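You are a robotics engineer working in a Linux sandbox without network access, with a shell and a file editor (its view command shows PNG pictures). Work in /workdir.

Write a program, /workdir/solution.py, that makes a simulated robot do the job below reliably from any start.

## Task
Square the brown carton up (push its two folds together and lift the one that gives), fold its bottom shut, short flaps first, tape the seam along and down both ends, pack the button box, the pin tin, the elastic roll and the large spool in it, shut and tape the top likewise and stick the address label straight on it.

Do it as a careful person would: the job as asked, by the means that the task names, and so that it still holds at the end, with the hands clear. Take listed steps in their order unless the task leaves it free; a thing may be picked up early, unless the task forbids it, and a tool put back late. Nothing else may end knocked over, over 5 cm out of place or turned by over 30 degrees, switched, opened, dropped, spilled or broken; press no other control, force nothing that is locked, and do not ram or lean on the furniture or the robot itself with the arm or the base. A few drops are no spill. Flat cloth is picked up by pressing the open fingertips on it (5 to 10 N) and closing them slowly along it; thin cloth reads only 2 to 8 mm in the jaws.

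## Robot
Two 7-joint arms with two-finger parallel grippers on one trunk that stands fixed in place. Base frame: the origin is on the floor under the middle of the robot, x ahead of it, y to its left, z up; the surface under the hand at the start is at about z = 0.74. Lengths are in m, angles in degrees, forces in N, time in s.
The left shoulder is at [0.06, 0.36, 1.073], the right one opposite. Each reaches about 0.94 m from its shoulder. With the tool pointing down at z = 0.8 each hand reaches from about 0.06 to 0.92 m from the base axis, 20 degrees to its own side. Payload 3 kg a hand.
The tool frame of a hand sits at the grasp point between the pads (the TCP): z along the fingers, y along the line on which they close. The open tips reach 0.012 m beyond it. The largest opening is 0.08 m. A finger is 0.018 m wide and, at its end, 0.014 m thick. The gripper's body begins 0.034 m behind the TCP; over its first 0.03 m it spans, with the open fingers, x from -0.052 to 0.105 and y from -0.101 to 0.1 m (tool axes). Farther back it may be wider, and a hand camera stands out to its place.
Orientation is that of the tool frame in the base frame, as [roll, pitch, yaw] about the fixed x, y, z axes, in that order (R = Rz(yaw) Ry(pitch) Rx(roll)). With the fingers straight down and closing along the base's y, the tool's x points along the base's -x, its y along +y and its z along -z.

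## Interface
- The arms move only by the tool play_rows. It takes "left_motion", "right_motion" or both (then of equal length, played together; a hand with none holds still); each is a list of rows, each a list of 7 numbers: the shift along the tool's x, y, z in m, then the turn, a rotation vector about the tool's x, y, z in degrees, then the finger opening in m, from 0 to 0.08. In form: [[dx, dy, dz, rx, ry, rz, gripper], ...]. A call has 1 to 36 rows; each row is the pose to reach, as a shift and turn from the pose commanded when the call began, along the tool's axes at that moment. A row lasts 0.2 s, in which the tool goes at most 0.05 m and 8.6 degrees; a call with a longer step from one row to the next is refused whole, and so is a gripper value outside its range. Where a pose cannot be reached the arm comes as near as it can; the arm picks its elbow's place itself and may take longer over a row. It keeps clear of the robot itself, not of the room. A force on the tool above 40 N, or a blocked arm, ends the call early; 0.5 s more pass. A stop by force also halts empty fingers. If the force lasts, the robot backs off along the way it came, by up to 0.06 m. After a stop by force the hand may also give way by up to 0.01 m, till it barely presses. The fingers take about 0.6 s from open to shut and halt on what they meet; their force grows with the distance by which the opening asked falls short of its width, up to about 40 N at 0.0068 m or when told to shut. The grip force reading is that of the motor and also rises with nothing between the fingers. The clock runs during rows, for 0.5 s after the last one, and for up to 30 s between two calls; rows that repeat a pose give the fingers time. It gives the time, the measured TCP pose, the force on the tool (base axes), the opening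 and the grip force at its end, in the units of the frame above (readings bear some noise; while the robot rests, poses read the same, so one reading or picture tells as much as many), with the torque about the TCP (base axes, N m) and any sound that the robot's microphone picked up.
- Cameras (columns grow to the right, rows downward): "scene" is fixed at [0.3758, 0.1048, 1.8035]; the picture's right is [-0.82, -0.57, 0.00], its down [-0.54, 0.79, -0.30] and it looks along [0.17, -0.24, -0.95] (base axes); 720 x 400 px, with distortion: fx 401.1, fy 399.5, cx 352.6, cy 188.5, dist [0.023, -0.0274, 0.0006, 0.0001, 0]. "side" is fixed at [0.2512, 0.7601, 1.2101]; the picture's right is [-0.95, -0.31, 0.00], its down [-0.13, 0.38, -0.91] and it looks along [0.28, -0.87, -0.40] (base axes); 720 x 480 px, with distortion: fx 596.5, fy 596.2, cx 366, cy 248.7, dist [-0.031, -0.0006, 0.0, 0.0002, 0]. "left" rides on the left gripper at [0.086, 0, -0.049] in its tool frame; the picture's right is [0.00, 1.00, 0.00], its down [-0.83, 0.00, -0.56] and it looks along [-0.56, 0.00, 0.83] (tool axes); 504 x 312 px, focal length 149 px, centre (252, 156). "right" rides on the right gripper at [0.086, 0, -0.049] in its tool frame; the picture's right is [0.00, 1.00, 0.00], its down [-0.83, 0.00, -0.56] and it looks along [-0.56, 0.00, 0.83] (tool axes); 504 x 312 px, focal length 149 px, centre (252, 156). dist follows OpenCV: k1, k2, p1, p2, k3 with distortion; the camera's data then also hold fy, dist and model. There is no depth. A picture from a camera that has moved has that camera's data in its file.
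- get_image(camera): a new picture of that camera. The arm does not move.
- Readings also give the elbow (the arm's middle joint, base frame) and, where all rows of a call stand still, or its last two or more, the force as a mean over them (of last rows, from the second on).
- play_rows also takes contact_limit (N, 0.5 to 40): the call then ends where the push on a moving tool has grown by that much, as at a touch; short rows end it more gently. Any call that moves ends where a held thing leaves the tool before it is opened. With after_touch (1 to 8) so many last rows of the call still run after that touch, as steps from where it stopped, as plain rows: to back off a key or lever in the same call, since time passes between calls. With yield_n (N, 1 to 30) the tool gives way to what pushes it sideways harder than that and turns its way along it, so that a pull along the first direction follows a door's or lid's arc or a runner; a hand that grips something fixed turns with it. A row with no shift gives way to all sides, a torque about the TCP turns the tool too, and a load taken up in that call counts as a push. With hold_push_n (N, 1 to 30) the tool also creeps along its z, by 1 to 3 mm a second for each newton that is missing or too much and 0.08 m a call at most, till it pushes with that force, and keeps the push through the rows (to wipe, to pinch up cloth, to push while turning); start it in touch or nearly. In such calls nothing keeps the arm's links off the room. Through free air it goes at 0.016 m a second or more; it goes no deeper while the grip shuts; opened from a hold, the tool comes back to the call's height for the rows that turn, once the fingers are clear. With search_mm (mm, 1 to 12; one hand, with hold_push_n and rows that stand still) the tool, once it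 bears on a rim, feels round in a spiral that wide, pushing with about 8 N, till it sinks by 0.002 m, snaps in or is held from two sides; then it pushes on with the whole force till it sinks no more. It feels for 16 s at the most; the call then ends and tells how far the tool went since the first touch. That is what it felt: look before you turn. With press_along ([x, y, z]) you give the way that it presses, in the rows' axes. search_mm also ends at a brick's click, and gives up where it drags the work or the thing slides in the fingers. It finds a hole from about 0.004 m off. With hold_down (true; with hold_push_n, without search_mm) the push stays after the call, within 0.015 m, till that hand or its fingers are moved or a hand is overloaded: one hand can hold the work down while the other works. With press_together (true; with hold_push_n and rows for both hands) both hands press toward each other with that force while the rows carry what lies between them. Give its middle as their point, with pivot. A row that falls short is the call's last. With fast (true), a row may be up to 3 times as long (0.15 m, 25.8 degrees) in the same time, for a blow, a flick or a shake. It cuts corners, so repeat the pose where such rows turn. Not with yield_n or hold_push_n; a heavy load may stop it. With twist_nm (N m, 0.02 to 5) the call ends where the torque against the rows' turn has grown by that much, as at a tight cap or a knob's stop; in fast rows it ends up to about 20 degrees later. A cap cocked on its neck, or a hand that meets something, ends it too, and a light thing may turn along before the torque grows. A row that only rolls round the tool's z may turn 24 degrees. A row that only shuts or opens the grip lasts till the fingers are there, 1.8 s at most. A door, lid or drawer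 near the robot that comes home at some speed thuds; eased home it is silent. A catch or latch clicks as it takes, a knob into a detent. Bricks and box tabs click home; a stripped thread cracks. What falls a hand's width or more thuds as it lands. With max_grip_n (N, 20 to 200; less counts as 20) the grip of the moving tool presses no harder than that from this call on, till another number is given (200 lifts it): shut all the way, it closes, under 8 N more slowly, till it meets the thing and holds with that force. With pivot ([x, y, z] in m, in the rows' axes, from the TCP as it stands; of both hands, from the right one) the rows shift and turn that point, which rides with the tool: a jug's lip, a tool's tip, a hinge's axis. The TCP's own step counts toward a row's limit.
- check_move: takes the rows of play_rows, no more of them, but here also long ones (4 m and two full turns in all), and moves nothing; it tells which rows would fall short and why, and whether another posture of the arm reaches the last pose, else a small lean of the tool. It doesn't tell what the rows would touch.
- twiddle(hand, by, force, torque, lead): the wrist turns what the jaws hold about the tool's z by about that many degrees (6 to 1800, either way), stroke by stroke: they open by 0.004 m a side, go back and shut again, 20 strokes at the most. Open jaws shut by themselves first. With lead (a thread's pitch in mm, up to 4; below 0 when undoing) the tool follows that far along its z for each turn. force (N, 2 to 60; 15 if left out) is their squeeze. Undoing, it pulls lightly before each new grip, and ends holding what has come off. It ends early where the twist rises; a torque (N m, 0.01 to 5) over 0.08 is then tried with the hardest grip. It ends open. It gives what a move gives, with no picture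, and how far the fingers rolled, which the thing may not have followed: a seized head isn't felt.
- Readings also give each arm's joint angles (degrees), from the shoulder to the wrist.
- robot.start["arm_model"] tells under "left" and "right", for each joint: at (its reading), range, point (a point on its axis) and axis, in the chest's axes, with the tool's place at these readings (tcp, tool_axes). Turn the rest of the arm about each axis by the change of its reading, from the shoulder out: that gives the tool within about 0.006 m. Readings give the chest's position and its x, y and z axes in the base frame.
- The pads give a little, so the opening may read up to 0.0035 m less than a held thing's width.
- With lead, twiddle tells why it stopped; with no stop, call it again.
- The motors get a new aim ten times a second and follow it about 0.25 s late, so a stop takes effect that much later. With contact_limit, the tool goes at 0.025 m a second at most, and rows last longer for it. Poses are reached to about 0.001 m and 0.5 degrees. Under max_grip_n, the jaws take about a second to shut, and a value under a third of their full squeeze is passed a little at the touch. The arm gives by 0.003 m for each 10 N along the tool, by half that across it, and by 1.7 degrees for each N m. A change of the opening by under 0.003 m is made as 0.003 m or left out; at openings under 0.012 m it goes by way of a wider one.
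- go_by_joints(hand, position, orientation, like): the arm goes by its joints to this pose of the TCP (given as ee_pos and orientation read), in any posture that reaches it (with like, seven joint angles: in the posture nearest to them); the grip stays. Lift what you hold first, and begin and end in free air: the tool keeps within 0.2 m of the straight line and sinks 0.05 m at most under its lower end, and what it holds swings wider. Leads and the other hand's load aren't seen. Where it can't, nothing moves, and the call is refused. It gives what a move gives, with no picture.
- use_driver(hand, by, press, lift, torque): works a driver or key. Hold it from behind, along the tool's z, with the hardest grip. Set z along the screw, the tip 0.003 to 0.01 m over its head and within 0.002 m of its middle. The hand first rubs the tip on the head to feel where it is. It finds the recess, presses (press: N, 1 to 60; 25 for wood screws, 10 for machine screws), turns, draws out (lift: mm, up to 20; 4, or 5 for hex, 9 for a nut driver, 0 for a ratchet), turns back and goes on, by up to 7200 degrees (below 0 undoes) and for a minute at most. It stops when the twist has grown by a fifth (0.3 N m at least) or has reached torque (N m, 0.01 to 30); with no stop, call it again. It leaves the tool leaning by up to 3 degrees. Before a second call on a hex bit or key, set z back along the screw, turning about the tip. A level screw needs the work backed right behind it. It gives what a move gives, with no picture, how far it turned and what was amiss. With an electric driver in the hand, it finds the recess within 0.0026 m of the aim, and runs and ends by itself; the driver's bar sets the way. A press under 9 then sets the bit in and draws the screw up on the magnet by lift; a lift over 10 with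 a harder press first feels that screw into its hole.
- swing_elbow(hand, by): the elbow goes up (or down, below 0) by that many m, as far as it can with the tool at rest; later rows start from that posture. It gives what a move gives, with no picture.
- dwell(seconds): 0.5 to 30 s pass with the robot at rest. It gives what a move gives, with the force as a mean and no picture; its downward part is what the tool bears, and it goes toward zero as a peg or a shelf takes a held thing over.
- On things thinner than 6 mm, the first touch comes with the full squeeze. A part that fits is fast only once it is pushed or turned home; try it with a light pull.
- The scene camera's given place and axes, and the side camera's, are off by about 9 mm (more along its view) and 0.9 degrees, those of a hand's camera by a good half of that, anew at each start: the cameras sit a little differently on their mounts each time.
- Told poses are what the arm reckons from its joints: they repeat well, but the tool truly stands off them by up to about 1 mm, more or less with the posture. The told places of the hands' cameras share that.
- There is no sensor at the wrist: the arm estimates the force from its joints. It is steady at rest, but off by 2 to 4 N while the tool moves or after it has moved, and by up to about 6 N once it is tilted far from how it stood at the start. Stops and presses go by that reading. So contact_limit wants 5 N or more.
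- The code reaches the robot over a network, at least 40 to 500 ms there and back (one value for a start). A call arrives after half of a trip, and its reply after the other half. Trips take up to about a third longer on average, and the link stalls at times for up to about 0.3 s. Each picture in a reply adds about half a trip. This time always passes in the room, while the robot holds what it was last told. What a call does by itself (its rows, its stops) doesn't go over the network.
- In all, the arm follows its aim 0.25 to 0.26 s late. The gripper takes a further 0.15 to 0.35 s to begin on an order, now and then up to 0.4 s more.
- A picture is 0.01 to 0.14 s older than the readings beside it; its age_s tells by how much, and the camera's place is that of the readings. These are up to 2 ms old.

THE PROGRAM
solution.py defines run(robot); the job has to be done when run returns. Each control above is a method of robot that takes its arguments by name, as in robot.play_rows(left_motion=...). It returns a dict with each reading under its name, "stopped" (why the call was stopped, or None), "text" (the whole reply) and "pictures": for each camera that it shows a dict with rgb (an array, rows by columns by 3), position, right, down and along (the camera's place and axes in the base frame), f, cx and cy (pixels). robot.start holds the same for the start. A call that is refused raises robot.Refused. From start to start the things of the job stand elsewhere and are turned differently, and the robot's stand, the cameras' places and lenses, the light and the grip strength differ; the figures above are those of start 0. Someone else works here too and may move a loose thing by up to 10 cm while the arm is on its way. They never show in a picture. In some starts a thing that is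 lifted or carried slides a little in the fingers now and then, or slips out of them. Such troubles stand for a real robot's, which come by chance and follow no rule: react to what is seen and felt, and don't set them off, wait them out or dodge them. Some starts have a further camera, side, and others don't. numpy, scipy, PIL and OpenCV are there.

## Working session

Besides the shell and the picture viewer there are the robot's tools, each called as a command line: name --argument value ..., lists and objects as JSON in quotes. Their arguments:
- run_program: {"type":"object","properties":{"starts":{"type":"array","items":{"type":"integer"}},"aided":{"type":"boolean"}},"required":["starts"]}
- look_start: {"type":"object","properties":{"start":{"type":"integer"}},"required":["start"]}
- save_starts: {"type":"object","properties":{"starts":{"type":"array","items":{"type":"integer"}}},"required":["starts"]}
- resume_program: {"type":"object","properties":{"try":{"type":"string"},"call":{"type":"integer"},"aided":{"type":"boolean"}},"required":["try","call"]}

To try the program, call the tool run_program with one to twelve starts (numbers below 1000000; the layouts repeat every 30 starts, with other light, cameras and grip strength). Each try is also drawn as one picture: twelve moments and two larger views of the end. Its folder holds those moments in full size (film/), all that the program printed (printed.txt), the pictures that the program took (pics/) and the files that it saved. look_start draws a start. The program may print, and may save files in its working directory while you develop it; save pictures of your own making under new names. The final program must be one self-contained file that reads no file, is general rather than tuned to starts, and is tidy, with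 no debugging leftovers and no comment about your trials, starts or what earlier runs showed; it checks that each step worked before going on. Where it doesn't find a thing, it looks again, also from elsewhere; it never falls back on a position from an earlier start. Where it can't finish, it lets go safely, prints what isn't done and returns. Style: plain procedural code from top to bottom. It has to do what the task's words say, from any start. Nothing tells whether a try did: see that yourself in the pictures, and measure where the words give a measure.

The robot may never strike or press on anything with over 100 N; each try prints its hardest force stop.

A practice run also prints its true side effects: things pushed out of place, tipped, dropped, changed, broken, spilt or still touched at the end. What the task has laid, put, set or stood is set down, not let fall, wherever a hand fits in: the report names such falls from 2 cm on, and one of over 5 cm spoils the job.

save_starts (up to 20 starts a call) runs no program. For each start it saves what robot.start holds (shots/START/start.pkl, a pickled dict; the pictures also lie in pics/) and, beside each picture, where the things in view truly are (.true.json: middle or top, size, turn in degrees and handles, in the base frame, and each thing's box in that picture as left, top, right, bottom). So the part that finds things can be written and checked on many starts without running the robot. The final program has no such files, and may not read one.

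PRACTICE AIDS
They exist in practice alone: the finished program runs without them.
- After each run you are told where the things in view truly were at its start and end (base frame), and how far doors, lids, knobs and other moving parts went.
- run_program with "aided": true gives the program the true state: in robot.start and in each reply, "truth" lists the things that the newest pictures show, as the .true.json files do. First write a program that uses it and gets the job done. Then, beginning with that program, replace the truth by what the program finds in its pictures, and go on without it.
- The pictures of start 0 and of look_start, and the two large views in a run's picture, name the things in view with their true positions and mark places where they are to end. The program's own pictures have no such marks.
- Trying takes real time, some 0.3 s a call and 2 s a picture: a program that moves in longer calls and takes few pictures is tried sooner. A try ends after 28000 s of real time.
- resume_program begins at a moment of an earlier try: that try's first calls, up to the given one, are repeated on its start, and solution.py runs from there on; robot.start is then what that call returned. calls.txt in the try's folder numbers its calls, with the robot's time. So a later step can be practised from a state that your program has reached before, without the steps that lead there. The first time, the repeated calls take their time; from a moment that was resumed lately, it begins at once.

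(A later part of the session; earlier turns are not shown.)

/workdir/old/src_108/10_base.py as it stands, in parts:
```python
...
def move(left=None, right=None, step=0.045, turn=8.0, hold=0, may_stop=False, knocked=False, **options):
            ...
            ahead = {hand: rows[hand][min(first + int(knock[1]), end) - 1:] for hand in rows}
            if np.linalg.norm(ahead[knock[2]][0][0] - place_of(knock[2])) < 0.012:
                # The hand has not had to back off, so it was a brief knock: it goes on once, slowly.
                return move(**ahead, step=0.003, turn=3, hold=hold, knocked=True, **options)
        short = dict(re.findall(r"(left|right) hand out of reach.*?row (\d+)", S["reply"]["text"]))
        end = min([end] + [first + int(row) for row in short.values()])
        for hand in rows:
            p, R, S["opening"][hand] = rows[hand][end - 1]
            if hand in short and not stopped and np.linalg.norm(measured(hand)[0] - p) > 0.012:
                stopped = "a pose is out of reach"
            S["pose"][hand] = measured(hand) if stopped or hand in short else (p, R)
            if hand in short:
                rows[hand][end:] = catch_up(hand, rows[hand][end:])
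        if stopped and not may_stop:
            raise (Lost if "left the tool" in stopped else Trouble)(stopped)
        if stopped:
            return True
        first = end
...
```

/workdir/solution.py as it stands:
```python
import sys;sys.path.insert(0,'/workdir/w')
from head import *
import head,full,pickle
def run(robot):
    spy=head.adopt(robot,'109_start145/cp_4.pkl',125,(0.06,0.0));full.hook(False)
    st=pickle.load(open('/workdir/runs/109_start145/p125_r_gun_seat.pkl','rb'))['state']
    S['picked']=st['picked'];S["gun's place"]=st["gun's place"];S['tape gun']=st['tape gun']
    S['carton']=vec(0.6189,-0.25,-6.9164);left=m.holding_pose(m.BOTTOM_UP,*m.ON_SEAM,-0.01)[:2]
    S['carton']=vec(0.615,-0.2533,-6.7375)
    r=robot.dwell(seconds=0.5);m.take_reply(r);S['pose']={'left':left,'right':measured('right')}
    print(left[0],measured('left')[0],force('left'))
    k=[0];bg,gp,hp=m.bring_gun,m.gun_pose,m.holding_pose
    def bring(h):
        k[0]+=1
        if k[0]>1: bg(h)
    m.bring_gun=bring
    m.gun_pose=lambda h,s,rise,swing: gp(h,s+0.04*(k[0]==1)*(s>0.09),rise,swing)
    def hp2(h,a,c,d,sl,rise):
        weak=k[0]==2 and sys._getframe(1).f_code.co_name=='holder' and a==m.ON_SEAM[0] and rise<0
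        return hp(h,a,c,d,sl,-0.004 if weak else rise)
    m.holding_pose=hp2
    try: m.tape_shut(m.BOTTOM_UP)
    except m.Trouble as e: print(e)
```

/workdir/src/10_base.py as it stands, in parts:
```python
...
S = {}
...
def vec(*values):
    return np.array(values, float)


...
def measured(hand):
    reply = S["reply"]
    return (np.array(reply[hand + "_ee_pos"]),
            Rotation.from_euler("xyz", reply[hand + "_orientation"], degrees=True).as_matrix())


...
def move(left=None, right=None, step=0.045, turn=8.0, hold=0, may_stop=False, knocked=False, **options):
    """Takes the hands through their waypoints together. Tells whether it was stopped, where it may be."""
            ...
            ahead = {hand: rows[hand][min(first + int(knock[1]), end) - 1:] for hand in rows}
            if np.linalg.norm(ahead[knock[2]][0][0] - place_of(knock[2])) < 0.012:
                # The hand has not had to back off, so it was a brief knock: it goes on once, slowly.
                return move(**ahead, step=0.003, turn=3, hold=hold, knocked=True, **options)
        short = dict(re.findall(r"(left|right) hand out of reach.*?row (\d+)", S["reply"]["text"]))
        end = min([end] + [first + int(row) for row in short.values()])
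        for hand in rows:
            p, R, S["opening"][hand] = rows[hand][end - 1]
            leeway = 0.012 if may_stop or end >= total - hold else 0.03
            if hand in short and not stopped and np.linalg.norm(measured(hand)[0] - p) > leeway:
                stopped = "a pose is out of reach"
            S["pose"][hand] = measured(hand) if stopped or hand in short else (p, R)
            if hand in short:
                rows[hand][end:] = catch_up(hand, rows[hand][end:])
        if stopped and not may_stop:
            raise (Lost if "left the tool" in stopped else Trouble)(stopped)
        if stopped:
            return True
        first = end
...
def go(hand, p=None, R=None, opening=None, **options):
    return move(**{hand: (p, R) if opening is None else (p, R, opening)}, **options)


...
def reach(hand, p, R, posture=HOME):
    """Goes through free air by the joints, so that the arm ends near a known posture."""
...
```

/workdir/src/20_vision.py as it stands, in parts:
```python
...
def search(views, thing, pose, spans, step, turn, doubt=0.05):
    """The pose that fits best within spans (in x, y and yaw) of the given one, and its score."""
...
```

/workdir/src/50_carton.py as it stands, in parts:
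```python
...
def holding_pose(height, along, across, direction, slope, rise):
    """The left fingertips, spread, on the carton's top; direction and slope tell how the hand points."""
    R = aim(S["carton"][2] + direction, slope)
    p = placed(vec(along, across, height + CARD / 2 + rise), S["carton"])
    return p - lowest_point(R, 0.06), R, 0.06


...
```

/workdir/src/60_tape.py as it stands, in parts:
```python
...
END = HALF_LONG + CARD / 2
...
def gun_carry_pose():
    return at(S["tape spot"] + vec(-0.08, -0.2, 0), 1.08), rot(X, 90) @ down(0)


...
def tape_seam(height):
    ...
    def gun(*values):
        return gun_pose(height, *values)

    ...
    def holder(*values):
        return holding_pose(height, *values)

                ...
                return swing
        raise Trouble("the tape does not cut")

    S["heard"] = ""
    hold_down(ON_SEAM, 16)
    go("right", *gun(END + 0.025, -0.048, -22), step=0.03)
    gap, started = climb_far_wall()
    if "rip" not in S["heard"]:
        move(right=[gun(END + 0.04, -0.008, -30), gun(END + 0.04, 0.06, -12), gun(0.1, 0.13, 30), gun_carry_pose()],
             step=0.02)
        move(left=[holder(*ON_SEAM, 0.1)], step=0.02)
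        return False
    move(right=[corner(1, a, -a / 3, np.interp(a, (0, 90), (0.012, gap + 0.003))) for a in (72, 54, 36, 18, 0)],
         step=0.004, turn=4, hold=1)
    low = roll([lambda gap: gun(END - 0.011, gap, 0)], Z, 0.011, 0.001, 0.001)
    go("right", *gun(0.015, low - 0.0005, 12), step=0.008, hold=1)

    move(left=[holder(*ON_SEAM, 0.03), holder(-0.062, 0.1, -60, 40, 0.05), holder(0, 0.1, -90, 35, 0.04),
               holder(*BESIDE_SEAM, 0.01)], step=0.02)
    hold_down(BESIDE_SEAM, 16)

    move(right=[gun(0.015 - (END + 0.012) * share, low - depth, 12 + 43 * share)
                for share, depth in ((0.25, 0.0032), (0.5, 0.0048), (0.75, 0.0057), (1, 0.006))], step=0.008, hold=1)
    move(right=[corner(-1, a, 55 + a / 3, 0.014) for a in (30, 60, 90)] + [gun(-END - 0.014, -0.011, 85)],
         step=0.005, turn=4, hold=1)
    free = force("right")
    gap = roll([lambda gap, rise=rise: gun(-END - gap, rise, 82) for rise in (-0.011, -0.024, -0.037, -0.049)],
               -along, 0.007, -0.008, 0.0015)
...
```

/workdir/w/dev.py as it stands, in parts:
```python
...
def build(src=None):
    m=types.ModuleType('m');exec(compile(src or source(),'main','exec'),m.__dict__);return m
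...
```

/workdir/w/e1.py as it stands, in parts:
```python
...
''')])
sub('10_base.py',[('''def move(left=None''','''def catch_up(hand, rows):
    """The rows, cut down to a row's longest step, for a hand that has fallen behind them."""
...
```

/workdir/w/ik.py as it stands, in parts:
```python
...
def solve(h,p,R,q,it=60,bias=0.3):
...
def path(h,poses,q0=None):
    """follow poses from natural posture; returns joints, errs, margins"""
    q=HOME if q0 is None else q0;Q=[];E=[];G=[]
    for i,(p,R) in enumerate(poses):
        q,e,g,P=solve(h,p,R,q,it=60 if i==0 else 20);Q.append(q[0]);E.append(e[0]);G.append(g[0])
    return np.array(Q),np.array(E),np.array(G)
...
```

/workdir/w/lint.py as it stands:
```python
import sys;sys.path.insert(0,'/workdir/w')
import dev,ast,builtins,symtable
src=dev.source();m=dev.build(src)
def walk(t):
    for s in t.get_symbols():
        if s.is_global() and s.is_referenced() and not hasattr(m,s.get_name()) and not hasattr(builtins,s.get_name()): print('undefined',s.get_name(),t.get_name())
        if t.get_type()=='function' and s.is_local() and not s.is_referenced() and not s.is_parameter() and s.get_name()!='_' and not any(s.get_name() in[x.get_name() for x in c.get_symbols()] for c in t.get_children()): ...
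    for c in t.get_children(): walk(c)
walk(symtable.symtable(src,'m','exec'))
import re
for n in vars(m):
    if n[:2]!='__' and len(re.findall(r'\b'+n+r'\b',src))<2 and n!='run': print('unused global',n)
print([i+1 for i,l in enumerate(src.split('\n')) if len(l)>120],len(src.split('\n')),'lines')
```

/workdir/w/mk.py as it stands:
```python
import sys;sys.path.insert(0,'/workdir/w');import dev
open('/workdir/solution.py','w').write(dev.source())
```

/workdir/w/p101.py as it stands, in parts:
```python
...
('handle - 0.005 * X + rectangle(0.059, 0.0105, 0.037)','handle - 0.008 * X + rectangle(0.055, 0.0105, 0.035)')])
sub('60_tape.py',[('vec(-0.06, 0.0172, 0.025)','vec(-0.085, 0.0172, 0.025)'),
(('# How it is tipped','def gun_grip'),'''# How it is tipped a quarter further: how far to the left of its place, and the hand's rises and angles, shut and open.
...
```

```bash
cd /workdir; sed -E 's/ (Bl|Br|Wb|Wl|Wr|Wf|Tb|Tf)=[-0-9]+//g; s/ +/ /g; s/0\././g' runs/112_start145/log.txt > w/t.txt; awk '/^#14[6-9]|^#15[0-9]/{p=1} /^#16[0-9]/{p=0} p' w/t.txt | sed -E 's/ j\[[^]]*\] e[0-9.]+//g; s/ B[bf]=90//g' | cut -c1-130 | grep -v "put_back"; echo ...; grep -E "shut_long|reach:.* L" w/t.txt | cut -c1-110 ; grep -n "climb_far" w/t.txt | tail -16 | sed -E 's/ j\[[^]]*\] e[0-9.]+//g; s/ B[bf]=90//g'| cut -c1-130; tail -3 w/t.txt | cut -c1-330; grep "^#136" runs/109_start145/log.txt | cut -c1-130
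```

```text
#146 t=336 climb_far_wall:1438 R[ .866 -.279 1.002] F[ 2 4 -4] w22.0/38 C[.631,-.183,.861] 173/90
#147 t=337 climb_far_wall:1438 R[ .864 -.279 1.002] F[ 3 3 -2] w22.0/38 C[.631,-.183,.861] 173/90 ~gun[.861,-.283,.963]/173/90
#148 t=338 climb_far_wall:1438 R[ .863 -.28 1.003] F[ 1 4 -4] w22.0/38 C[.631,-.183,.861] 173/90
#149 t=342 climb_far_wall:1443 R[ .823 -.276 1.021] F[ 9 3 -4] w24.6/38 !! heard: rip C[.629,-.182,.862] 173/90 ~gun[.827,-.281,.9
#150 t=345 climb_far_wall:1443 R[ .823 -.276 1.043] F[ 9 2 -4] w24.6/38 !! heard: rip C[.629,-.182,.863] 173/90 ~gun[.826,-.28,1.0
#151 t=353 tape_seam:1466 R[ .789 -.27 1.103] F[ 2 4 -2] w22.0/39 C[.63,-.182,.861] 173/90 ~gun[.806,-.276,1.065]/26/90
#152 t=354 roll:1417 R[ .781 -.269 1.103] F[ 3 3 -3] w22.0/38 C[.63,-.182,.861] 173/90 ~gun[.798,-.275,1.064]/30/90
#153 t=356 roll:1420 R[ .781 -.269 1.102] F[ 3 4 -3] w22.0/39 C[.63,-.182,.861] 173/90
#154 t=357 roll:1420 R[ .781 -.27 1.101] F[ 2 4 -4] w22.0/39 C[.63,-.182,.861] 173/90
#155 t=358 roll:1420 R[ .781 -.269 1.1 ] F[ 2 4 -4] w22.0/39 C[.63,-.182,.861] 173/90
#156 t=360 roll:1420 R[ .782 -.269 1.099] F[ 2 3 -3] w22.0/39 C[.63,-.182,.861] 173/90
#157 t=361 roll:1420 R[ .781 -.27 1.098] F[ 2 3 -3] w22.0/38 C[.63,-.182,.861] 173/90
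#158 t=362 roll:1420 R[ .781 -.27 1.097] F[ 2 3 -4] w22.0/39 C[.63,-.182,.861] 173/90
#159 t=364 roll:1420 R[ .781 -.27 1.096] F[ 2 4 -4] w22.0/38 C[.63,-.182,.861] 173/90
...
#188 t=446 reach:240 L[.56 .086 1.08 ] F[-2 0 -1] w8.0 j[ 42 0 -18 120 23 54 12] e1.39 C[.636,-.18,.861] 176/9
#194 t=466 shut_long_flaps:1199 L[ .665 -.116 1.074] F[-3 0 0] w.0/30 j[ 32 31 -2 85 65 56 -100] e1.30 C[.636,
#195 t=470 reach:240 L[ .597 -.115 1.071] F[-1 -2 1] w.0/30 j[ 11 35 44 80 147 -25 17] e1.30 C[.636,-.18,.861]
#196 t=472 shut_long_flaps:1202 L[ .593 -.172 .973] F[-1 0 1] w.0/30 j[ 28 42 28 77 141 -16 28] e1.26 C[.636,-
#197 t=480 shut_long_flaps:1203 L[ .566 -.245 .928] F[ 0 0 15] w6.0 j[ 43 51 18 67 135 -16 35] e1.21 C[.636,-.
#198 t=483 shut_long_flaps:1206 R[ .642 -.393 1.073] F[2 2 2] w.0/30 j[ -30 14 13 108 51 81 -122] e1.36 C[.636
18:#143 t=331 climb_far_wall:1438 R[ .87 -.28 1.003] F[ 2 4 -4] w22.0/39 C[.631,-.183,.861] 173/90
19:#144 t=333 climb_far_wall:1438 R[ .869 -.281 1.003] F[ 2 4 -4] w22.0/39 C[.631,-.183,.861] 173/90
20:#145 t=334 climb_far_wall:1438 R[ .867 -.28 1.003] F[ 3 4 -3] w22.0/38 C[.631,-.183,.861] 173/90 ~gun[.864,-.284,.964]/173/90
21:#146 t=336 climb_far_wall:1438 R[ .866 -.279 1.002] F[ 2 4 -4] w22.0/38 C[.631,-.183,.861] 173/90
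22:#147 t=337 climb_far_wall:1438 R[ .864 -.279 1.002] F[ 3 3 -2] w22.0/38 C[.631,-.183,.861] 173/90 ~gun[.861,-.283,.963]/173/90
23:#148 t=338 climb_far_wall:1438 R[ .863 -.28 1.003] F[ 1 4 -4] w22.0/38 C[.631,-.183,.861] 173/90
24:#149 t=342 climb_far_wall:1443 R[ .823 -.276 1.021] F[ 9 3 -4] w24.6/38 !! heard: rip C[.629,-.182,.862] 173/90 ~gun[.827,-.281
25:#150 t=345 climb_far_wall:1443 R[ .823 -.276 1.043] F[ 9 2 -4] w24.6/38 !! heard: rip C[.629,-.182,.863] 173/90 ~gun[.826,-.28,
97:#221 t=527 climb_far_wall:1432 R[ .857 -.261 1.004] F[ 4 2 -3] w22.0/39 C[.631,-.176,.861] 178/90 ~gun[.855,-.265,.965]/176/90
98:#222 t=529 climb_far_wall:1438 R[ .856 -.262 1.004] F[ 5 3 -3] w22.0/39 C[.631,-.176,.862] 178/90
99:#223 t=530 climb_far_wall:1438 R[ .854 -.261 1.005] F[ 5 4 -3] w22.0/38 C[.629,-.176,.862] 178/90 ~gun[.852,-.265,.966]/176/90
100:#224 t=531 climb_far_wall:1436 L[ .565 -.244 .928] F[-1 -1 12] w6.0 C[.629,-.176,.861] 178/90
101:#225 t=533 climb_far_wall:1438 R[ .853 -.262 1.005] F[ 8 4 -2] w22.0/38 !! heard: rip C[.629,-.176,.862] 178/90
102:#226 t=535 climb_far_wall:1443 R[ .852 -.261 1.022] F[ 7 4 -5] w22.0/39 !! heard: rip C[.629,-.176,.862] 178/90 ~gun[.851,-.26
103:#227 t=538 climb_far_wall:1443 R[ .853 -.261 1.044] F[ 5 4 -5] w22.0/38 C[.628,-.176,.862] 178/90 ~gun[.851,-.264,1.005]/176/9
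104:#228 t=539 climb_far_wall:1438 R[ .852 -.262 1.044] F[ 7 3 -3] w22.0/39 !! heard: rip C[.628,-.176,.862] 178/90
#238 t=563 tape_seam:1471 L[ .599 -.143 .975] F[-2 0 0] w6.0 j[ 3 64 61 64 159 -33 -41] e1.18 !! left hand out of reach, approached as far as the arm can: row 1 (row 1: joint 5, 6 at its end (1 is at the shoulder); short by .021 m and 8.0 degrees) C[.629,-.176,.861] 178/90 Bb=90 Bf=90
#239 t=564 tape_seam:1471 L[ .599 -.143 .975] F[-2 0 0] w6.0 j[ 3 64 61 64 159 -33 -41] e1.18 !! left hand out of reach, approached as far as the arm can: row 1 (row 1: joint 5, 6 at its end (1 is at the shoulder); short by .026 m and 8.0 degrees) C[.629,-.176,.861] 178/90 Bb=90 Bf=90
#240 t=565 tape_seam:1471 L[ .599 -.143 .975] F[-1 0 0] w6.0 j[ 3 64 61 64 159 -33 -41] e1.18 !! left hand out of reach, approached as far as the arm can: row 1 (row 1: joint 5, 6 at its end (1 is at the shoulder); short by .034 m and 8.0 degrees) C[.629,-.176,.861] 178/90 Bb=90 Bf=90
#136 t=334 tape_seam:1463 L[ 0.625 -0.193 0.938] F[-1 1 1] w60.0 j[30 44 12 83 66 42 72] e1.24  C[0.628,-0.179,0.861] 174/90 Bb=90
```

```bash
cd /workdir; cat > w/jt.py <<'E'
import re,sys,glob
rows=[]
for r in sys.argv[1:]:
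  for f in sorted(glob.glob(f'/workdir/runs/{r}_start*/log.txt')):
    L=open(f).read().split('\n')
    for i,l in enumerate(L):
        if ' climb_far_wall' in l and ' climb_far_wall' not in L[i-1] and 'tape_seam' in L[i-1]:
            hd=[x for x in L[max(0,i-6):i] if 'hold_down' in x][-1]
            nx=[x for x in L[i:i+45] if re.search(r'tape_seam:\d+ L',x)]
            if not nx: continue
            J=lambda x:' '.join(re.search(r'j\[([^\]]*)\]',x)[1].split())
            P=[float(v) for v in re.search(r'L\[([^\]]*)\]',hd)[1].split()]
            rows.append((round(P[2],1),P[1],f"{f.split('/')[-2].replace('_start','.')} {P} [{J(hd)}] -> [{J(nx[0])}]"))
for r in sorted(rows):
    if r[1]<-0.205 or '-> [' in r[2] and int(r[2].split('-> [')[1].split()[5])<15: print(r[2])
print(len(rows))
E
python w/jt.py 104 105 106 109 110 111 112; sed -n '/^def plan_places/,/^def rest_pose/p' src/40_finding.py; sed -n 1,40p w/ik.py
```

```text
106.127 [0.544, -0.276, 0.858] [64 62 -5 60 129 -15 65] -> [41 48 4 85 87 32 64]
105.111 [0.535, -0.269, 0.859] [62 57 -5 66 144 -9 45] -> [26 51 23 85 68 28 66]
105.111 [0.512, -0.26, 0.928] [66 46 -6 76 137 -12 55] -> [13 44 40 97 57 19 75]
106.134 [0.511, -0.249, 0.86] [80 56 -26 78 143 -5 67] -> [61 43 -22 97 106 43 58]
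106.124 [0.526, -0.245, 0.86] [73 53 -18 78 142 -4 59] -> [48 44 -8 92 93 41 59]
111.145 [0.553, -0.244, 0.928] [42 49 20 72 132 -14 37] -> [44 44 -9 82 79 50 70]
112.145 [0.553, -0.244, 0.928] [42 49 20 72 132 -14 37] -> [45 44 -9 82 78 50 70]
112.145 [0.564, -0.244, 0.928] [44 51 17 68 135 -16 36] -> [1 65 66 66 148 -33 -32]
109.145 [0.555, -0.243, 0.928] [42 49 19 71 135 -14 34] -> [30 44 12 83 66 42 72]
104.97 [0.558, -0.24, 0.929] [40 49 22 71 135 -14 31] -> [27 46 15 82 62 42 73]
106.127 [0.554, -0.24, 0.928] [44 48 16 72 138 -13 32] -> [31 44 9 84 67 43 71]
104.95 [0.524, -0.239, 0.859] [73 52 -20 80 147 -1 53] -> [45 43 -5 93 92 40 58]
106.134 [0.512, -0.235, 0.928] [72 44 -15 81 142 -10 57] -> [30 34 15 100 81 29 64]
104.97 [0.558, -0.234, 0.86] [37 54 22 72 142 -8 18] -> [28 54 13 77 63 46 67]
106.121 [0.541, -0.231, 0.859] [68 52 -16 79 144 -1 52] -> [40 45 0 90 86 40 59]
106.125 [0.536, -0.231, 0.928] [57 43 0 80 136 -9 48] -> [28 39 14 93 71 36 68]
105.110 [0.469, -0.23, 0.858] [95 58 -36 85 135 -11 95] -> [98 52 -57 114 132 52 64]
106.124 [0.534, -0.229, 0.928] [60 43 -4 81 140 -9 48] -> [30 37 12 94 75 35 67]
106.125 [0.538, -0.229, 0.859] [59 49 -4 80 145 0 39] -> [26 47 16 88 70 36 63]
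104.95 [0.535, -0.228, 0.928] [59 42 -2 82 132 -8 54] -> [31 38 10 94 74 38 67]
104.88 [0.473, -0.221, 0.858] [96 58 -40 88 142 -6 87] -> [92 47 -52 113 128 52 60]
106.116 [0.503, -0.221, 0.859] [88 54 -35 87 143 -1 74] -> [73 44 -37 104 114 50 57]
106.88 [0.472, -0.22, 0.858] [96 58 -39 87 144 -8 86] -> [93 47 -52 114 129 50 60]
105.103 [0.498, -0.214, 0.927] [84 44 -29 89 145 -7 64] -> [62 30 -22 108 102 40 60]
104.103 [0.492, -0.213, 0.928] [88 45 -31 90 138 -9 75] -> [74 31 -34 110 109 42 60]
106.103 [0.493, -0.213, 0.859] [93 55 -39 91 144 1 77] -> [80 44 -43 108 118 52 57]
104.88 [0.469, -0.212, 0.927] [94 45 -35 93 137 -9 81] -> [86 32 -45 115 114 44 60]
104.88 [0.488, -0.211, 0.927] [89 47 -32 88 138 -13 81] -> [86 33 -45 114 116 41 62]
106.103 [0.5, -0.211, 0.928] [85 43 -30 90 142 -6 67] -> [62 30 -22 108 102 40 59]
106.88 [0.502, -0.211, 0.927] [82 43 -27 89 144 -8 64] -> [61 30 -21 108 101 39 60]
104.59 [0.53, -0.21, 0.859] [68 47 -15 87 148 3 45] -> [40 42 -2 94 87 43 57]
105.99 [0.551, -0.21, 0.859] [62 48 -10 84 142 2 46] -> [34 45 4 90 80 41 60]
104.90 [0.511, -0.209, 0.859] [86 52 -34 90 147 3 66] -> [66 42 -30 103 108 49 56]
105.113 [0.501, -0.208, 0.928] [84 43 -30 90 144 -6 64] -> [60 29 -20 108 101 39 59]
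106.130 [0.494, -0.208, 0.928] [86 42 -30 92 141 -6 68] -> [64 30 -24 109 102 41 59]
104.90 [0.507, -0.207, 0.928] [80 41 -26 90 145 -4 59] -> [53 30 -14 106 96 40 59]
63
def plan_places():
    """Chooses where the carton lies, is turned over, packed and taped, between the gun and the things on the left."""
    edge, right = S["edge"], placed(HUB, S["tape gun"])[1] + 0.055
    things = np.r_[placed(rim(0.1, 0.085, 0, 9), S["board"]), placed(rim(0.075, 0.059, 0, 9) + 0.013 * X, S["label"])]

    def left(x):
        return things[things[:, 0] < x + 0.16, 1].min(initial=0.2)

    def place(x, room_right, room_left, wish=-0.2):
        low, high = right + room_right, left(x) - room_left
        return vec(x, np.clip(wish, low, high) if low <= high else (low + high) / 2, 0)

    S["flat spot"] = place(edge + 0.105, 0.2, 0.215)
    if abs(S["large spool"][0] - S["flat spot"][0]) < 0.055:
        S["flat spot"][1] = min(S["flat spot"][1], S["large spool"][1] - 0.328)
    S["left limit"], S["right limit"] = left(edge + 0.105), right
    S["spot"] = place(max(edge + 0.115, 0.46), 0.215, 0.205)
    S["pack spot"] = place(max(edge + 0.09, 0.46), 0.15, 0.19, -0.16)
    S["tape spot"] = place(0.58 + 0.45 * (edge - 0.395), 0.13, 0.15)


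def rest_pose(hand):
import numpy as np,pickle
from scipy.spatial.transform import Rotation as Rot
_s=pickle.load(open('/workdir/shots/0/start.pkl','rb'));AM=_s['arm_model'];CH=np.array([0,0,1.073])
M={h:{k:np.array(v,float) for k,v in AM[h].items()} for h in AM}
def _rot(a,t):
    K=np.array([[0,-a[2],a[1]],[a[2],0,-a[0]],[-a[1],a[0],0]])
    return np.eye(3)+np.sin(t)[:,None,None]*K+(1-np.cos(t))[:,None,None]*(K@K)
def fk(h,q):
    """q (N,7) deg -> p,R,points,axes"""
    m=M[h];q=np.atleast_2d(q);N=len(q);R=np.tile(np.eye(3),(N,1,1));t=np.zeros((N,3));P=[];A=[]
    for i in range(7):
        a=m['axis'][i]/np.linalg.norm(m['axis'][i]);p=m['point'][i]
        P.append(R@p+t+CH);A.append(R@a)
        Ri=_rot(a,np.radians(q[:,i]-m['at'][i]))
        t=t+np.einsum('nij,nj->ni',R,p-Ri@p);R=R@Ri
    return R@m['tcp']+t+CH,R@m['tool_axes'].T,np.stack(P,1),np.stack(A,1)
def solve(h,p,R,q,it=60,bias=0.3):
    m=M[h];lo,hi=m['range'].T;q=np.array(np.atleast_2d(q),float);mid=(lo+hi)/2;half=(hi-lo)/2
    for k in range(it):
        pp,RR,P,A=fk(h,q)
        e=np.c_[p-pp,0.3*Rot.from_matrix(R@RR.transpose(0,2,1)).as_rotvec()]
        J=np.concatenate([np.cross(A,pp[:,None]-P),0.3*A],2).transpose(0,2,1)
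        Ji=J.transpose(0,2,1)@np.linalg.inv(J@J.transpose(0,2,1)+1e-4*np.eye(6))
        dq=np.einsum('nij,nj->ni',Ji,e)
        if k<it-8:
            n=-bias*((q-mid)/half)**5;n[:,2]-=bias*0.15*np.radians(q[:,2])
            dq+=n-np.einsum('nij,nj->ni',Ji@J,n)
        dq*=np.minimum(1,0.4/np.abs(dq).max(1,keepdims=True).clip(1e-9))
        q=np.clip(q+np.degrees(dq),lo,hi)
    pp,RR,P,A=fk(h,q)
    err=np.linalg.norm(np.c_[p-pp,0.3*Rot.from_matrix(R@RR.transpose(0,2,1)).as_rotvec()],axis=1)
    return q,err,np.minimum(q-lo,hi-q).min(1),P
HOME=np.array([10,15,0,120,0,45,0.])
def path(h,poses,q0=None):
    """follow poses from natural posture; returns joints, errs, margins"""
    q=HOME if q0 is None else q0;Q=[];E=[];G=[]
    for i,(p,R) in enumerate(poses):
        q,e,g,P=solve(h,p,R,q,it=60 if i==0 else 20);Q.append(q[0]);E.append(e[0]);G.append(g[0])
    return np.array(Q),np.array(E),np.array(G)
def allsol(h,p,R,n=40,seed=0):
```

```bash
cd /workdir; python - <<'E'
import sys;sys.path.insert(0,'w');from sub import sub
sub('10_base.py',[("""            leeway = 0.012 if may_stop or end >= total - hold else 0.03
            if hand in short and not stopped and np.linalg.norm(measured(hand)[0] - p) > leeway:
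""","""            if hand in short and not stopped and np.linalg.norm(measured(hand)[0] - p) > 0.012:
""")])
sub('60_tape.py',[("""    move(left=[holder(*ON_SEAM, 0.03), holder(-0.062, 0.1, -60, 40, 0.05), holder(0, 0.1, -90, 35, 0.04),
               holder(*BESIDE_SEAM, 0.01)], step=0.02)
""","""    beside = [holder(0, 0.1, -90, 35, 0.04), holder(*BESIDE_SEAM, 0.01)]
    if move(left=[holder(*ON_SEAM, 0.03), holder(-0.062, 0.1, -60, 40, 0.05), *beside], step=0.02, may_stop=True):
        # The wrist has bent the wrong way and come to its end.
        go("left", *holder(-0.062, 0.15, -55, 40, 0.1), step=0.02, may_stop=True)
        reach("left", *holder(0, 0.16, -90, 35, 0.1)[:2], (35, 42, 5, 88, 72, 42, 68))
        move(left=beside, step=0.02)
""")])
import dev,ik,numpy as np
m=dev.build();m.S['carton']=m.vec(0.625,-0.25,-3)
for h in (m.BOTTOM_UP,m.UPRIGHT):
    a=m.holding_pose(h,-0.062,0.15,-55,40,0.1);b=m.holding_pose(h,0,0.16,-90,35,0.1)
    qa,ea,_,_=ik.solve('left',a[0],a[1],[3,64,61,64,159,-33,-41],bias=0.05);qb,eb,_,_=ik.solve('left',b[0],b[1],[35,42,5,88,72,42,68],bias=0)
    print(qa.round(),ea,qb.round(),eb)
    print(ik.fk('left',np.linspace(qa[0],qb[0],7))[0].round(3).tolist())
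E
sed -i 's/(s>0.09)/(s>0.08)/' solution.py
```

```text
[[ -4.  36.  60.  96. 132. -19.  18.]] [0.] [[28. 26.  2. 99. 70. 50. 71.]] [0.]
[[0.569, -0.094, 1.028], [0.615, -0.099, 1.022], [0.645, -0.105, 1.025], [0.66, -0.11, 1.03], [0.661, -0.112, 1.034], [0.651, -0.105, 1.033], [0.634, -0.086, 1.028]]
[[  6.  34.  45. 101. 130.  -8.  25.]] [0.] [[27. 32.  4. 99. 74. 48. 64.]] [0.]
[[0.569, -0.094, 0.961], [0.606, -0.097, 0.963], [0.632, -0.101, 0.968], [0.646, -0.104, 0.971], [0.65, -0.104, 0.972], [0.645, -0.099, 0.968], [0.634, -0.086, 0.961]]
```

resume_program --try "108_start145" --call 125 --aided true

```text
start 145: the program ran to its end; ended at 345 s after 27 calls; force stops 0; side effects: np carton back bottom is still touched; np carton front bottom is still touched; np gun is still touched; picture: runs/113_start145/film.png
truly, at the start (base frame, m): brown carton middle [0.628, -0.257, 0.742], turned -66.0 degrees; button box middle [0.596, 0.052, 0.76], turned -87.0 degrees; brown carton inside top [0.588, -0.275, 0.813], turned -66.0 degrees; pin tin middle [0.596, -0.052, 0.758], turned -95.0 degrees; elastic roll middle [0.684, 0.052, 0.76], turned -90.0 degrees; large spool middle [0.684, -0.052, 0.776], turned -90.0 degrees; address label middle [0.832, -0.007, 0.815], turned -86.0 degrees; brown carton left bottom flap middle [0.541, -0.263, 0.748], turned to 0.0 degrees (shut 90.0, open 0.0); notions board middle [0.64, 0.0, 0.744], turned -90.0 degrees; brown carton front bottom flap middle [0.55, -0.292, 0.742], turned to 0.0 degrees (shut 90.0, open 0.0); brown carton left wall middle [0.616, -0.229, 0.748], turned to 2.0 degrees (shut 90.0, open 0.0); brown carton back bottom flap middle [0.607, -0.42, 0.751], turned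 to 0.0 degrees (shut 90.0, open 0.0); brown carton left top flap middle [0.691, -0.195, 0.748], turned to 0.0 degrees (shut 90.0, open 0.0); brown carton back wall middle [0.686, -0.384, 0.751], turned to 178.0 degrees (shut 90.0, open 0.0); brown carton front top flap middle [0.707, -0.221, 0.742], turned to 0.0 degrees (shut 90.0, open 0.0); grey cardigan middle [0.845, 0.209, 0.768], its own corners (two of the hem, then the upper outer ends) [[0.853, 0.283, 0.743], [0.915, 0.13, 0.743], [0.844, 0.154, 0.745], [0.788, 0.211, 0.742]], the middle of its top edge [0.903, 0.236, 0.742], 16% lying open
truly, at the end (base frame, m): brown carton middle [0.631, -0.183, 0.861], turned 173.0 degrees; button box middle [0.596, 0.052, 0.76], turned -87.0 degrees; brown carton inside top [0.622, -0.254, 0.906], turned 173.0 degrees; pin tin middle [0.596, -0.052, 0.758], turned -95.0 degrees; elastic roll middle [0.684, 0.052, 0.76], turned -90.0 degrees; large spool middle [0.683, -0.05, 0.776], turned -90.0 degrees; address label middle [0.832, -0.007, 0.815], turned -86.0 degrees; brown carton right bottom flap middle [0.555, -0.247, 0.908], turned to 90.2 degrees (shut 90.0, open 0.0); red tape gun middle [0.878, -0.286, 1.003], turned 173.0 degrees; brown carton right wall middle [0.519, -0.242, 0.861], turned to 88.4 degrees (shut 90.0, open 0.0); brown carton back bottom flap middle [0.614, -0.289, 0.912], turned to 90.4 degrees (shut 90.0, open 0.0); brown carton front bottom flap middle [0.627, -0.218, 0.912], turned to 90.4 degrees (shut 90.0, open 0.0); brown carton back wall middle [0.61, -0.325, 0.861], turned to 91.6 degrees (shut 90.0, open 0.0); brown carton left bottom flap middle [0.686, -0.261, 0.908], turned to 90.3 degrees (shut 90.0, open 0.0); brown carton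 right top flap middle [0.52, -0.242, 0.779], turned to -0.0 degrees (shut 90.0, open 0.0); brown carton back top flap middle [0.61, -0.323, 0.775], turned to 2.3 degrees (shut 90.0, open 0.0)
truly, parts that move: brown carton left bottom flap turns from 90 (shut) to 0 (open) degrees: 0 at the start, 0 to 90.3 on the way, 90.3 at the end; brown carton front bottom flap turns from 90 (shut) to 0 (open) degrees: 0 at the start, 0 to 90.4 on the way, 90.4 at the end; brown carton left wall turns from 90 (shut) to 0 (open) degrees: 2 at the start, 2 to 88.4 on the way, 88.4 at the end; brown carton back bottom flap turns from 90 (shut) to 0 (open) degrees: 0 at the start, 0 to 90.4 on the way, 90.4 at the end; brown carton left top flap turns from 90 (shut) to 0 (open) degrees: 0 at the start, 0 to 0 on the way, 0 at the end; brown carton back wall turns from 90 (shut) to 0 (open) degrees: 178 at the start, 91.6 to 178 on the way, 91.6 at the end; brown carton front top flap turns from 90 (shut) to 0 (open) degrees: 0 at the start, 0 to 0 on the way, 0 at the end; brown carton right bottom flap turns from 90 (shut) to 0 (open) degrees: 90.2 at the start, 90.2 to 90.2 on the way, 90.2 at the end
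[ 0.5553 -0.2398  0.9184] [ 0.557  -0.2416  0.9278] [-1.  -0.5 19.3]
a pose is out of reach
```

```bash
cd /workdir; tail -4 runs/113_start145/log.txt | cut -c1-330
```

```text
#148 t=338 climb_far_wall:1437 R[ 0.863 -0.28 1.003] F[ 1 4 -4] w22.0/38 j[-34 83 66 50 25 72 106] e1.08  C[0.631,-0.183,0.861] 173/90 Bb=90 Bf=90 Bl=90 Br=90 Tb=2 Wb=92 Wr=88
#149 t=340 climb_far_wall:1442 R[ 0.861 -0.279 1.02 ] F[ 2 4 -5] w22.0/38 j[-36 81 67 53 26 71 107] e1.09  C[0.631,-0.183,0.861] 173/90 Bb=90 Bf=90 Bl=90 Br=90 Tb=2 Wb=92 Wr=88 ~gun[0.858,-0.283,0.981]/173/90
#150 t=343 climb_far_wall:1442 R[ 0.859 -0.278 1.043] F[ 2 4 -3] w22.0/39 j[-37 79 67 55 27 70 108] e1.10  C[0.631,-0.183,0.861] 173/90 Bb=90 Bf=90 Bl=90 Br=90 Tb=2 Wb=92 Wr=88 ~gun[0.856,-0.282,1.003]/173/90
#151 t=344 tape_seam:1461 R[ 0.881 -0.278 1.042] F[ 2 4 -3] w22.0/38 j[-22 86 67 26 24 82 114] e1.06 !! right hand out of reach, approached as far as the arm can: row 2 (row 2: the arm is stretched; short by 0.016 m and 0.0 degrees) C[0.631,-0.183,0.861] 173/90 Bb=90 Bf=90 Bl=90 Br=90 Tb=2 Wb=92 Wr=88 ~gun[0.877,-0.283,1.003]/17
```

```bash
cd /workdir; python - <<'E'
import sys;sys.path.insert(0,'w');from sub import sub
sub('60_tape.py',[("""        move(right=[gun(END + 0.04, -0.008, -30), gun(END + 0.04, 0.06, -12), gun(0.1, 0.13, 30), gun_carry_pose()],
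""","""        move(right=[gun(END + 0.025, -0.008, -22), gun(END + 0.04, 0.06, -12), gun(0.1, 0.13, 30), gun_carry_pose()],
""")])
E
sed -i 's/s+0.04\*(k\[0\]==1)\*(s>0.08)/max(s,0.125) if k[0]==1 and s>0.08 and rise<0 else s/' solution.py; grep gun_pose= solution.py
```

```text
    m.gun_pose=lambda h,s,rise,swing: gp(h,max(s,0.125) if k[0]==1 and s>0.08 and rise<0 else s,rise,swing)
```

resume_program --try "108_start145" --call 125 --aided true

```text
start 145: the program ran to its end; ended at 564 s after 111 calls; force stops 0; side effects: none; picture: runs/114_start145/film.png
truly, at the start (base frame, m): brown carton middle [0.628, -0.257, 0.742], turned -66.0 degrees; button box middle [0.596, 0.052, 0.76], turned -87.0 degrees; brown carton inside top [0.588, -0.275, 0.813], turned -66.0 degrees; pin tin middle [0.596, -0.052, 0.758], turned -95.0 degrees; elastic roll middle [0.684, 0.052, 0.76], turned -90.0 degrees; large spool middle [0.684, -0.052, 0.776], turned -90.0 degrees; address label middle [0.832, -0.007, 0.815], turned -86.0 degrees; brown carton left bottom flap middle [0.541, -0.263, 0.748], turned to 0.0 degrees (shut 90.0, open 0.0); notions board middle [0.64, 0.0, 0.744], turned -90.0 degrees; brown carton front bottom flap middle [0.55, -0.292, 0.742], turned to 0.0 degrees (shut 90.0, open 0.0); brown carton left wall middle [0.616, -0.229, 0.748], turned to 2.0 degrees (shut 90.0, open 0.0); brown carton back bottom flap middle [0.607, -0.42, 0.751], turned to 0.0 degrees (shut 90.0, open 0.0); brown carton left top flap middle [0.691, -0.195, 0.748], turned to 0.0 degrees (shut 90.0, open 0.0); brown carton back wall middle [0.686, -0.384, 0.751], turned to 178.0 degrees (shut 90.0, open 0.0); brown carton front top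 flap middle [0.707, -0.221, 0.742], turned to 0.0 degrees (shut 90.0, open 0.0); grey cardigan middle [0.845, 0.209, 0.768], its own corners (two of the hem, then the upper outer ends) [[0.853, 0.283, 0.743], [0.915, 0.13, 0.743], [0.844, 0.154, 0.745], [0.788, 0.211, 0.742]], the middle of its top edge [0.903, 0.236, 0.742], 16% lying open
truly, at the end (base frame, m): brown carton middle [0.646, -0.179, 0.861], turned -180.0 degrees; button box middle [0.596, 0.052, 0.76], turned -87.0 degrees; brown carton inside top [0.646, -0.251, 0.906], turned -180.0 degrees; pin tin middle [0.596, -0.052, 0.758], turned -95.0 degrees; elastic roll middle [0.684, 0.052, 0.76], turned -90.0 degrees; large spool middle [0.683, -0.05, 0.776], turned -90.0 degrees; address label middle [0.832, -0.007, 0.815], turned -86.0 degrees; red tape gun middle [0.677, -0.667, 0.769], turned 12.0 degrees; brown carton front bottom flap middle [0.646, -0.215, 0.912], turned to 90.3 degrees (shut 90.0, open 0.0); notions board middle [0.64, 0.0, 0.744], turned -90.0 degrees; brown carton back wall middle [0.641, -0.323, 0.861], turned to 92.3 degrees (shut 90.0, open 0.0); brown carton back bottom flap middle [0.641, -0.287, 0.912], turned to 90.0 degrees (shut 90.0, open 0.0); brown carton right bottom flap middle [0.577, -0.252, 0.908], turned to 90.0 degrees (shut 90.0, open 0.0); brown carton right wall middle [0.542, -0.251, 0.861], turned to 87.7 degrees (shut 90.0, open 0.0); brown carton left bottom flap middle [0.71, -0.25, 0.908], turned to 90.0 degrees (shut 90.0, open 0.0); brown carton front top flap middle [0.646, -0.18, 0.775], turned to 0.7 degrees (shut 90.0, open 0.0)
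truly, parts that move: brown carton left bottom flap turns from 90 (shut) to 0 (open) degrees: 0 at the start, 0 to 90.3 on the way, 90 at the end; brown carton front bottom flap turns from 90 (shut) to 0 (open) degrees: 0 at the start, 0 to 90.4 on the way, 90.3 at the end; brown carton left wall turns from 90 (shut) to 0 (open) degrees: 2 at the start, 2 to 88.4 on the way, 87.7 at the end; brown carton back bottom flap turns from 90 (shut) to 0 (open) degrees: 0 at the start, 0 to 90.4 on the way, 90 at the end; brown carton left top flap turns from 90 (shut) to 0 (open) degrees: 0 at the start, 0 to 0 on the way, 0 at the end; brown carton back wall turns from 90 (shut) to 0 (open) degrees: 178 at the start, 91.6 to 178 on the way, 92.3 at the end; brown carton front top flap turns from 90 (shut) to 0 (open) degrees: 0 at the start, -1.4 to 0.7 on the way, 0.7 at the end; brown carton right bottom flap turns from 90 (shut) to 0 (open) degrees: 90.2 at the start, 88.2 to 90.2 on the way, 90 at the end
[ 0.5553 -0.2398  0.9184] [ 0.557  -0.2416  0.9278] [-1.  -0.5 19.3]
```

```bash
cd /workdir; sed -E 's/ (Bl|Br|Wb|Wl|Wr|Wf|Tb|Tf)=[-0-9]+//g; s/ +/ /g; s/0\././g' runs/114_start145/log.txt > w/t.txt; grep -E "FIT carton|VAL (tape|seam)|tape_seam:[0-9]+ L|reach:[0-9]+ L|out of reach|snap" w/t.txt | sed -E 's/ B[bf]=90//g; s/ C\[.*//' | cut -c1-150; python w/mk.py; python w/lint.py | tail -1; cp -r src old/src_115
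```

```text
#148 t=346 tape_seam:1463 L[ .553 -.244 1.027] F[-2 0 -2] w6.0 j[ 33 50 39 61 130 -31 26] e1.23
 VAL tape_seam False
#154 t=367 reach:239 L[.561 .087 1.079] F[-1 0 1] w8.0 j[ 12 0 12 120 23 54 12] e1.39
 FIT carton spot_carton [ .62 -.254 -7.471] s=.63 err=-3.1,1.8,-.5°
 VAL seam_is_taped False
#161 t=389 reach:239 L[ .596 -.116 1.071] F[0 0 0] w.0/30 j[ 8 37 48 79 149 -26 11] e1.29
 FIT carton see_held_carton [ .619 -.255 -7.05 ] s=.49 err=-4.0,1.9,-.0°
#198 t=476 tape_seam:1471 L[ .588 -.146 .976] F[-3 0 1] w6.0 j[ 0 65 69 68 143 -33 -28] e1.18 !! left hand out of reach, approached as far as the arm 
#199 t=478 tape_seam:1473 L[ .574 -.096 1.027] F[-1 0 0] w6.0 j[ -5 40 59 89 150 -21 -6] e1.29
#200 t=482 reach:239 L[ .64 -.092 1.028] F[-3 -1 -1] w6.0 j[22 29 9 95 64 52 72] e1.31
#201 t=484 tape_seam:1475 L[ .626 -.194 .937] F[-3 1 2] w6.0 j[30 45 12 82 64 42 72] e1.24
#223 t=531 cut:1448 R[ .445 -.229 1.025] F[-1 4 -2] w22.0/38 j[-76 -9 63 154 88 99 -7] e1.39 !! heard: snap
#225 t=537 tape_seam:1488 L[ .638 -.103 1.078] F[-3 0 1] w6.0 j[28 26 5 90 49 54 88] e1.32
 VAL tape_seam True
#232 t=560 reach:239 L[.56 .084 1.08 ] F[-2 2 0] w8.0 j[ 20 0 4 120 22 54 12] e1.39
 FIT carton spot_carton [ .643 -.252 -1.316] s=.52 err=-2.9,-.9,-1.3°
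 VAL seam_is_taped True
[] 1944 lines
```

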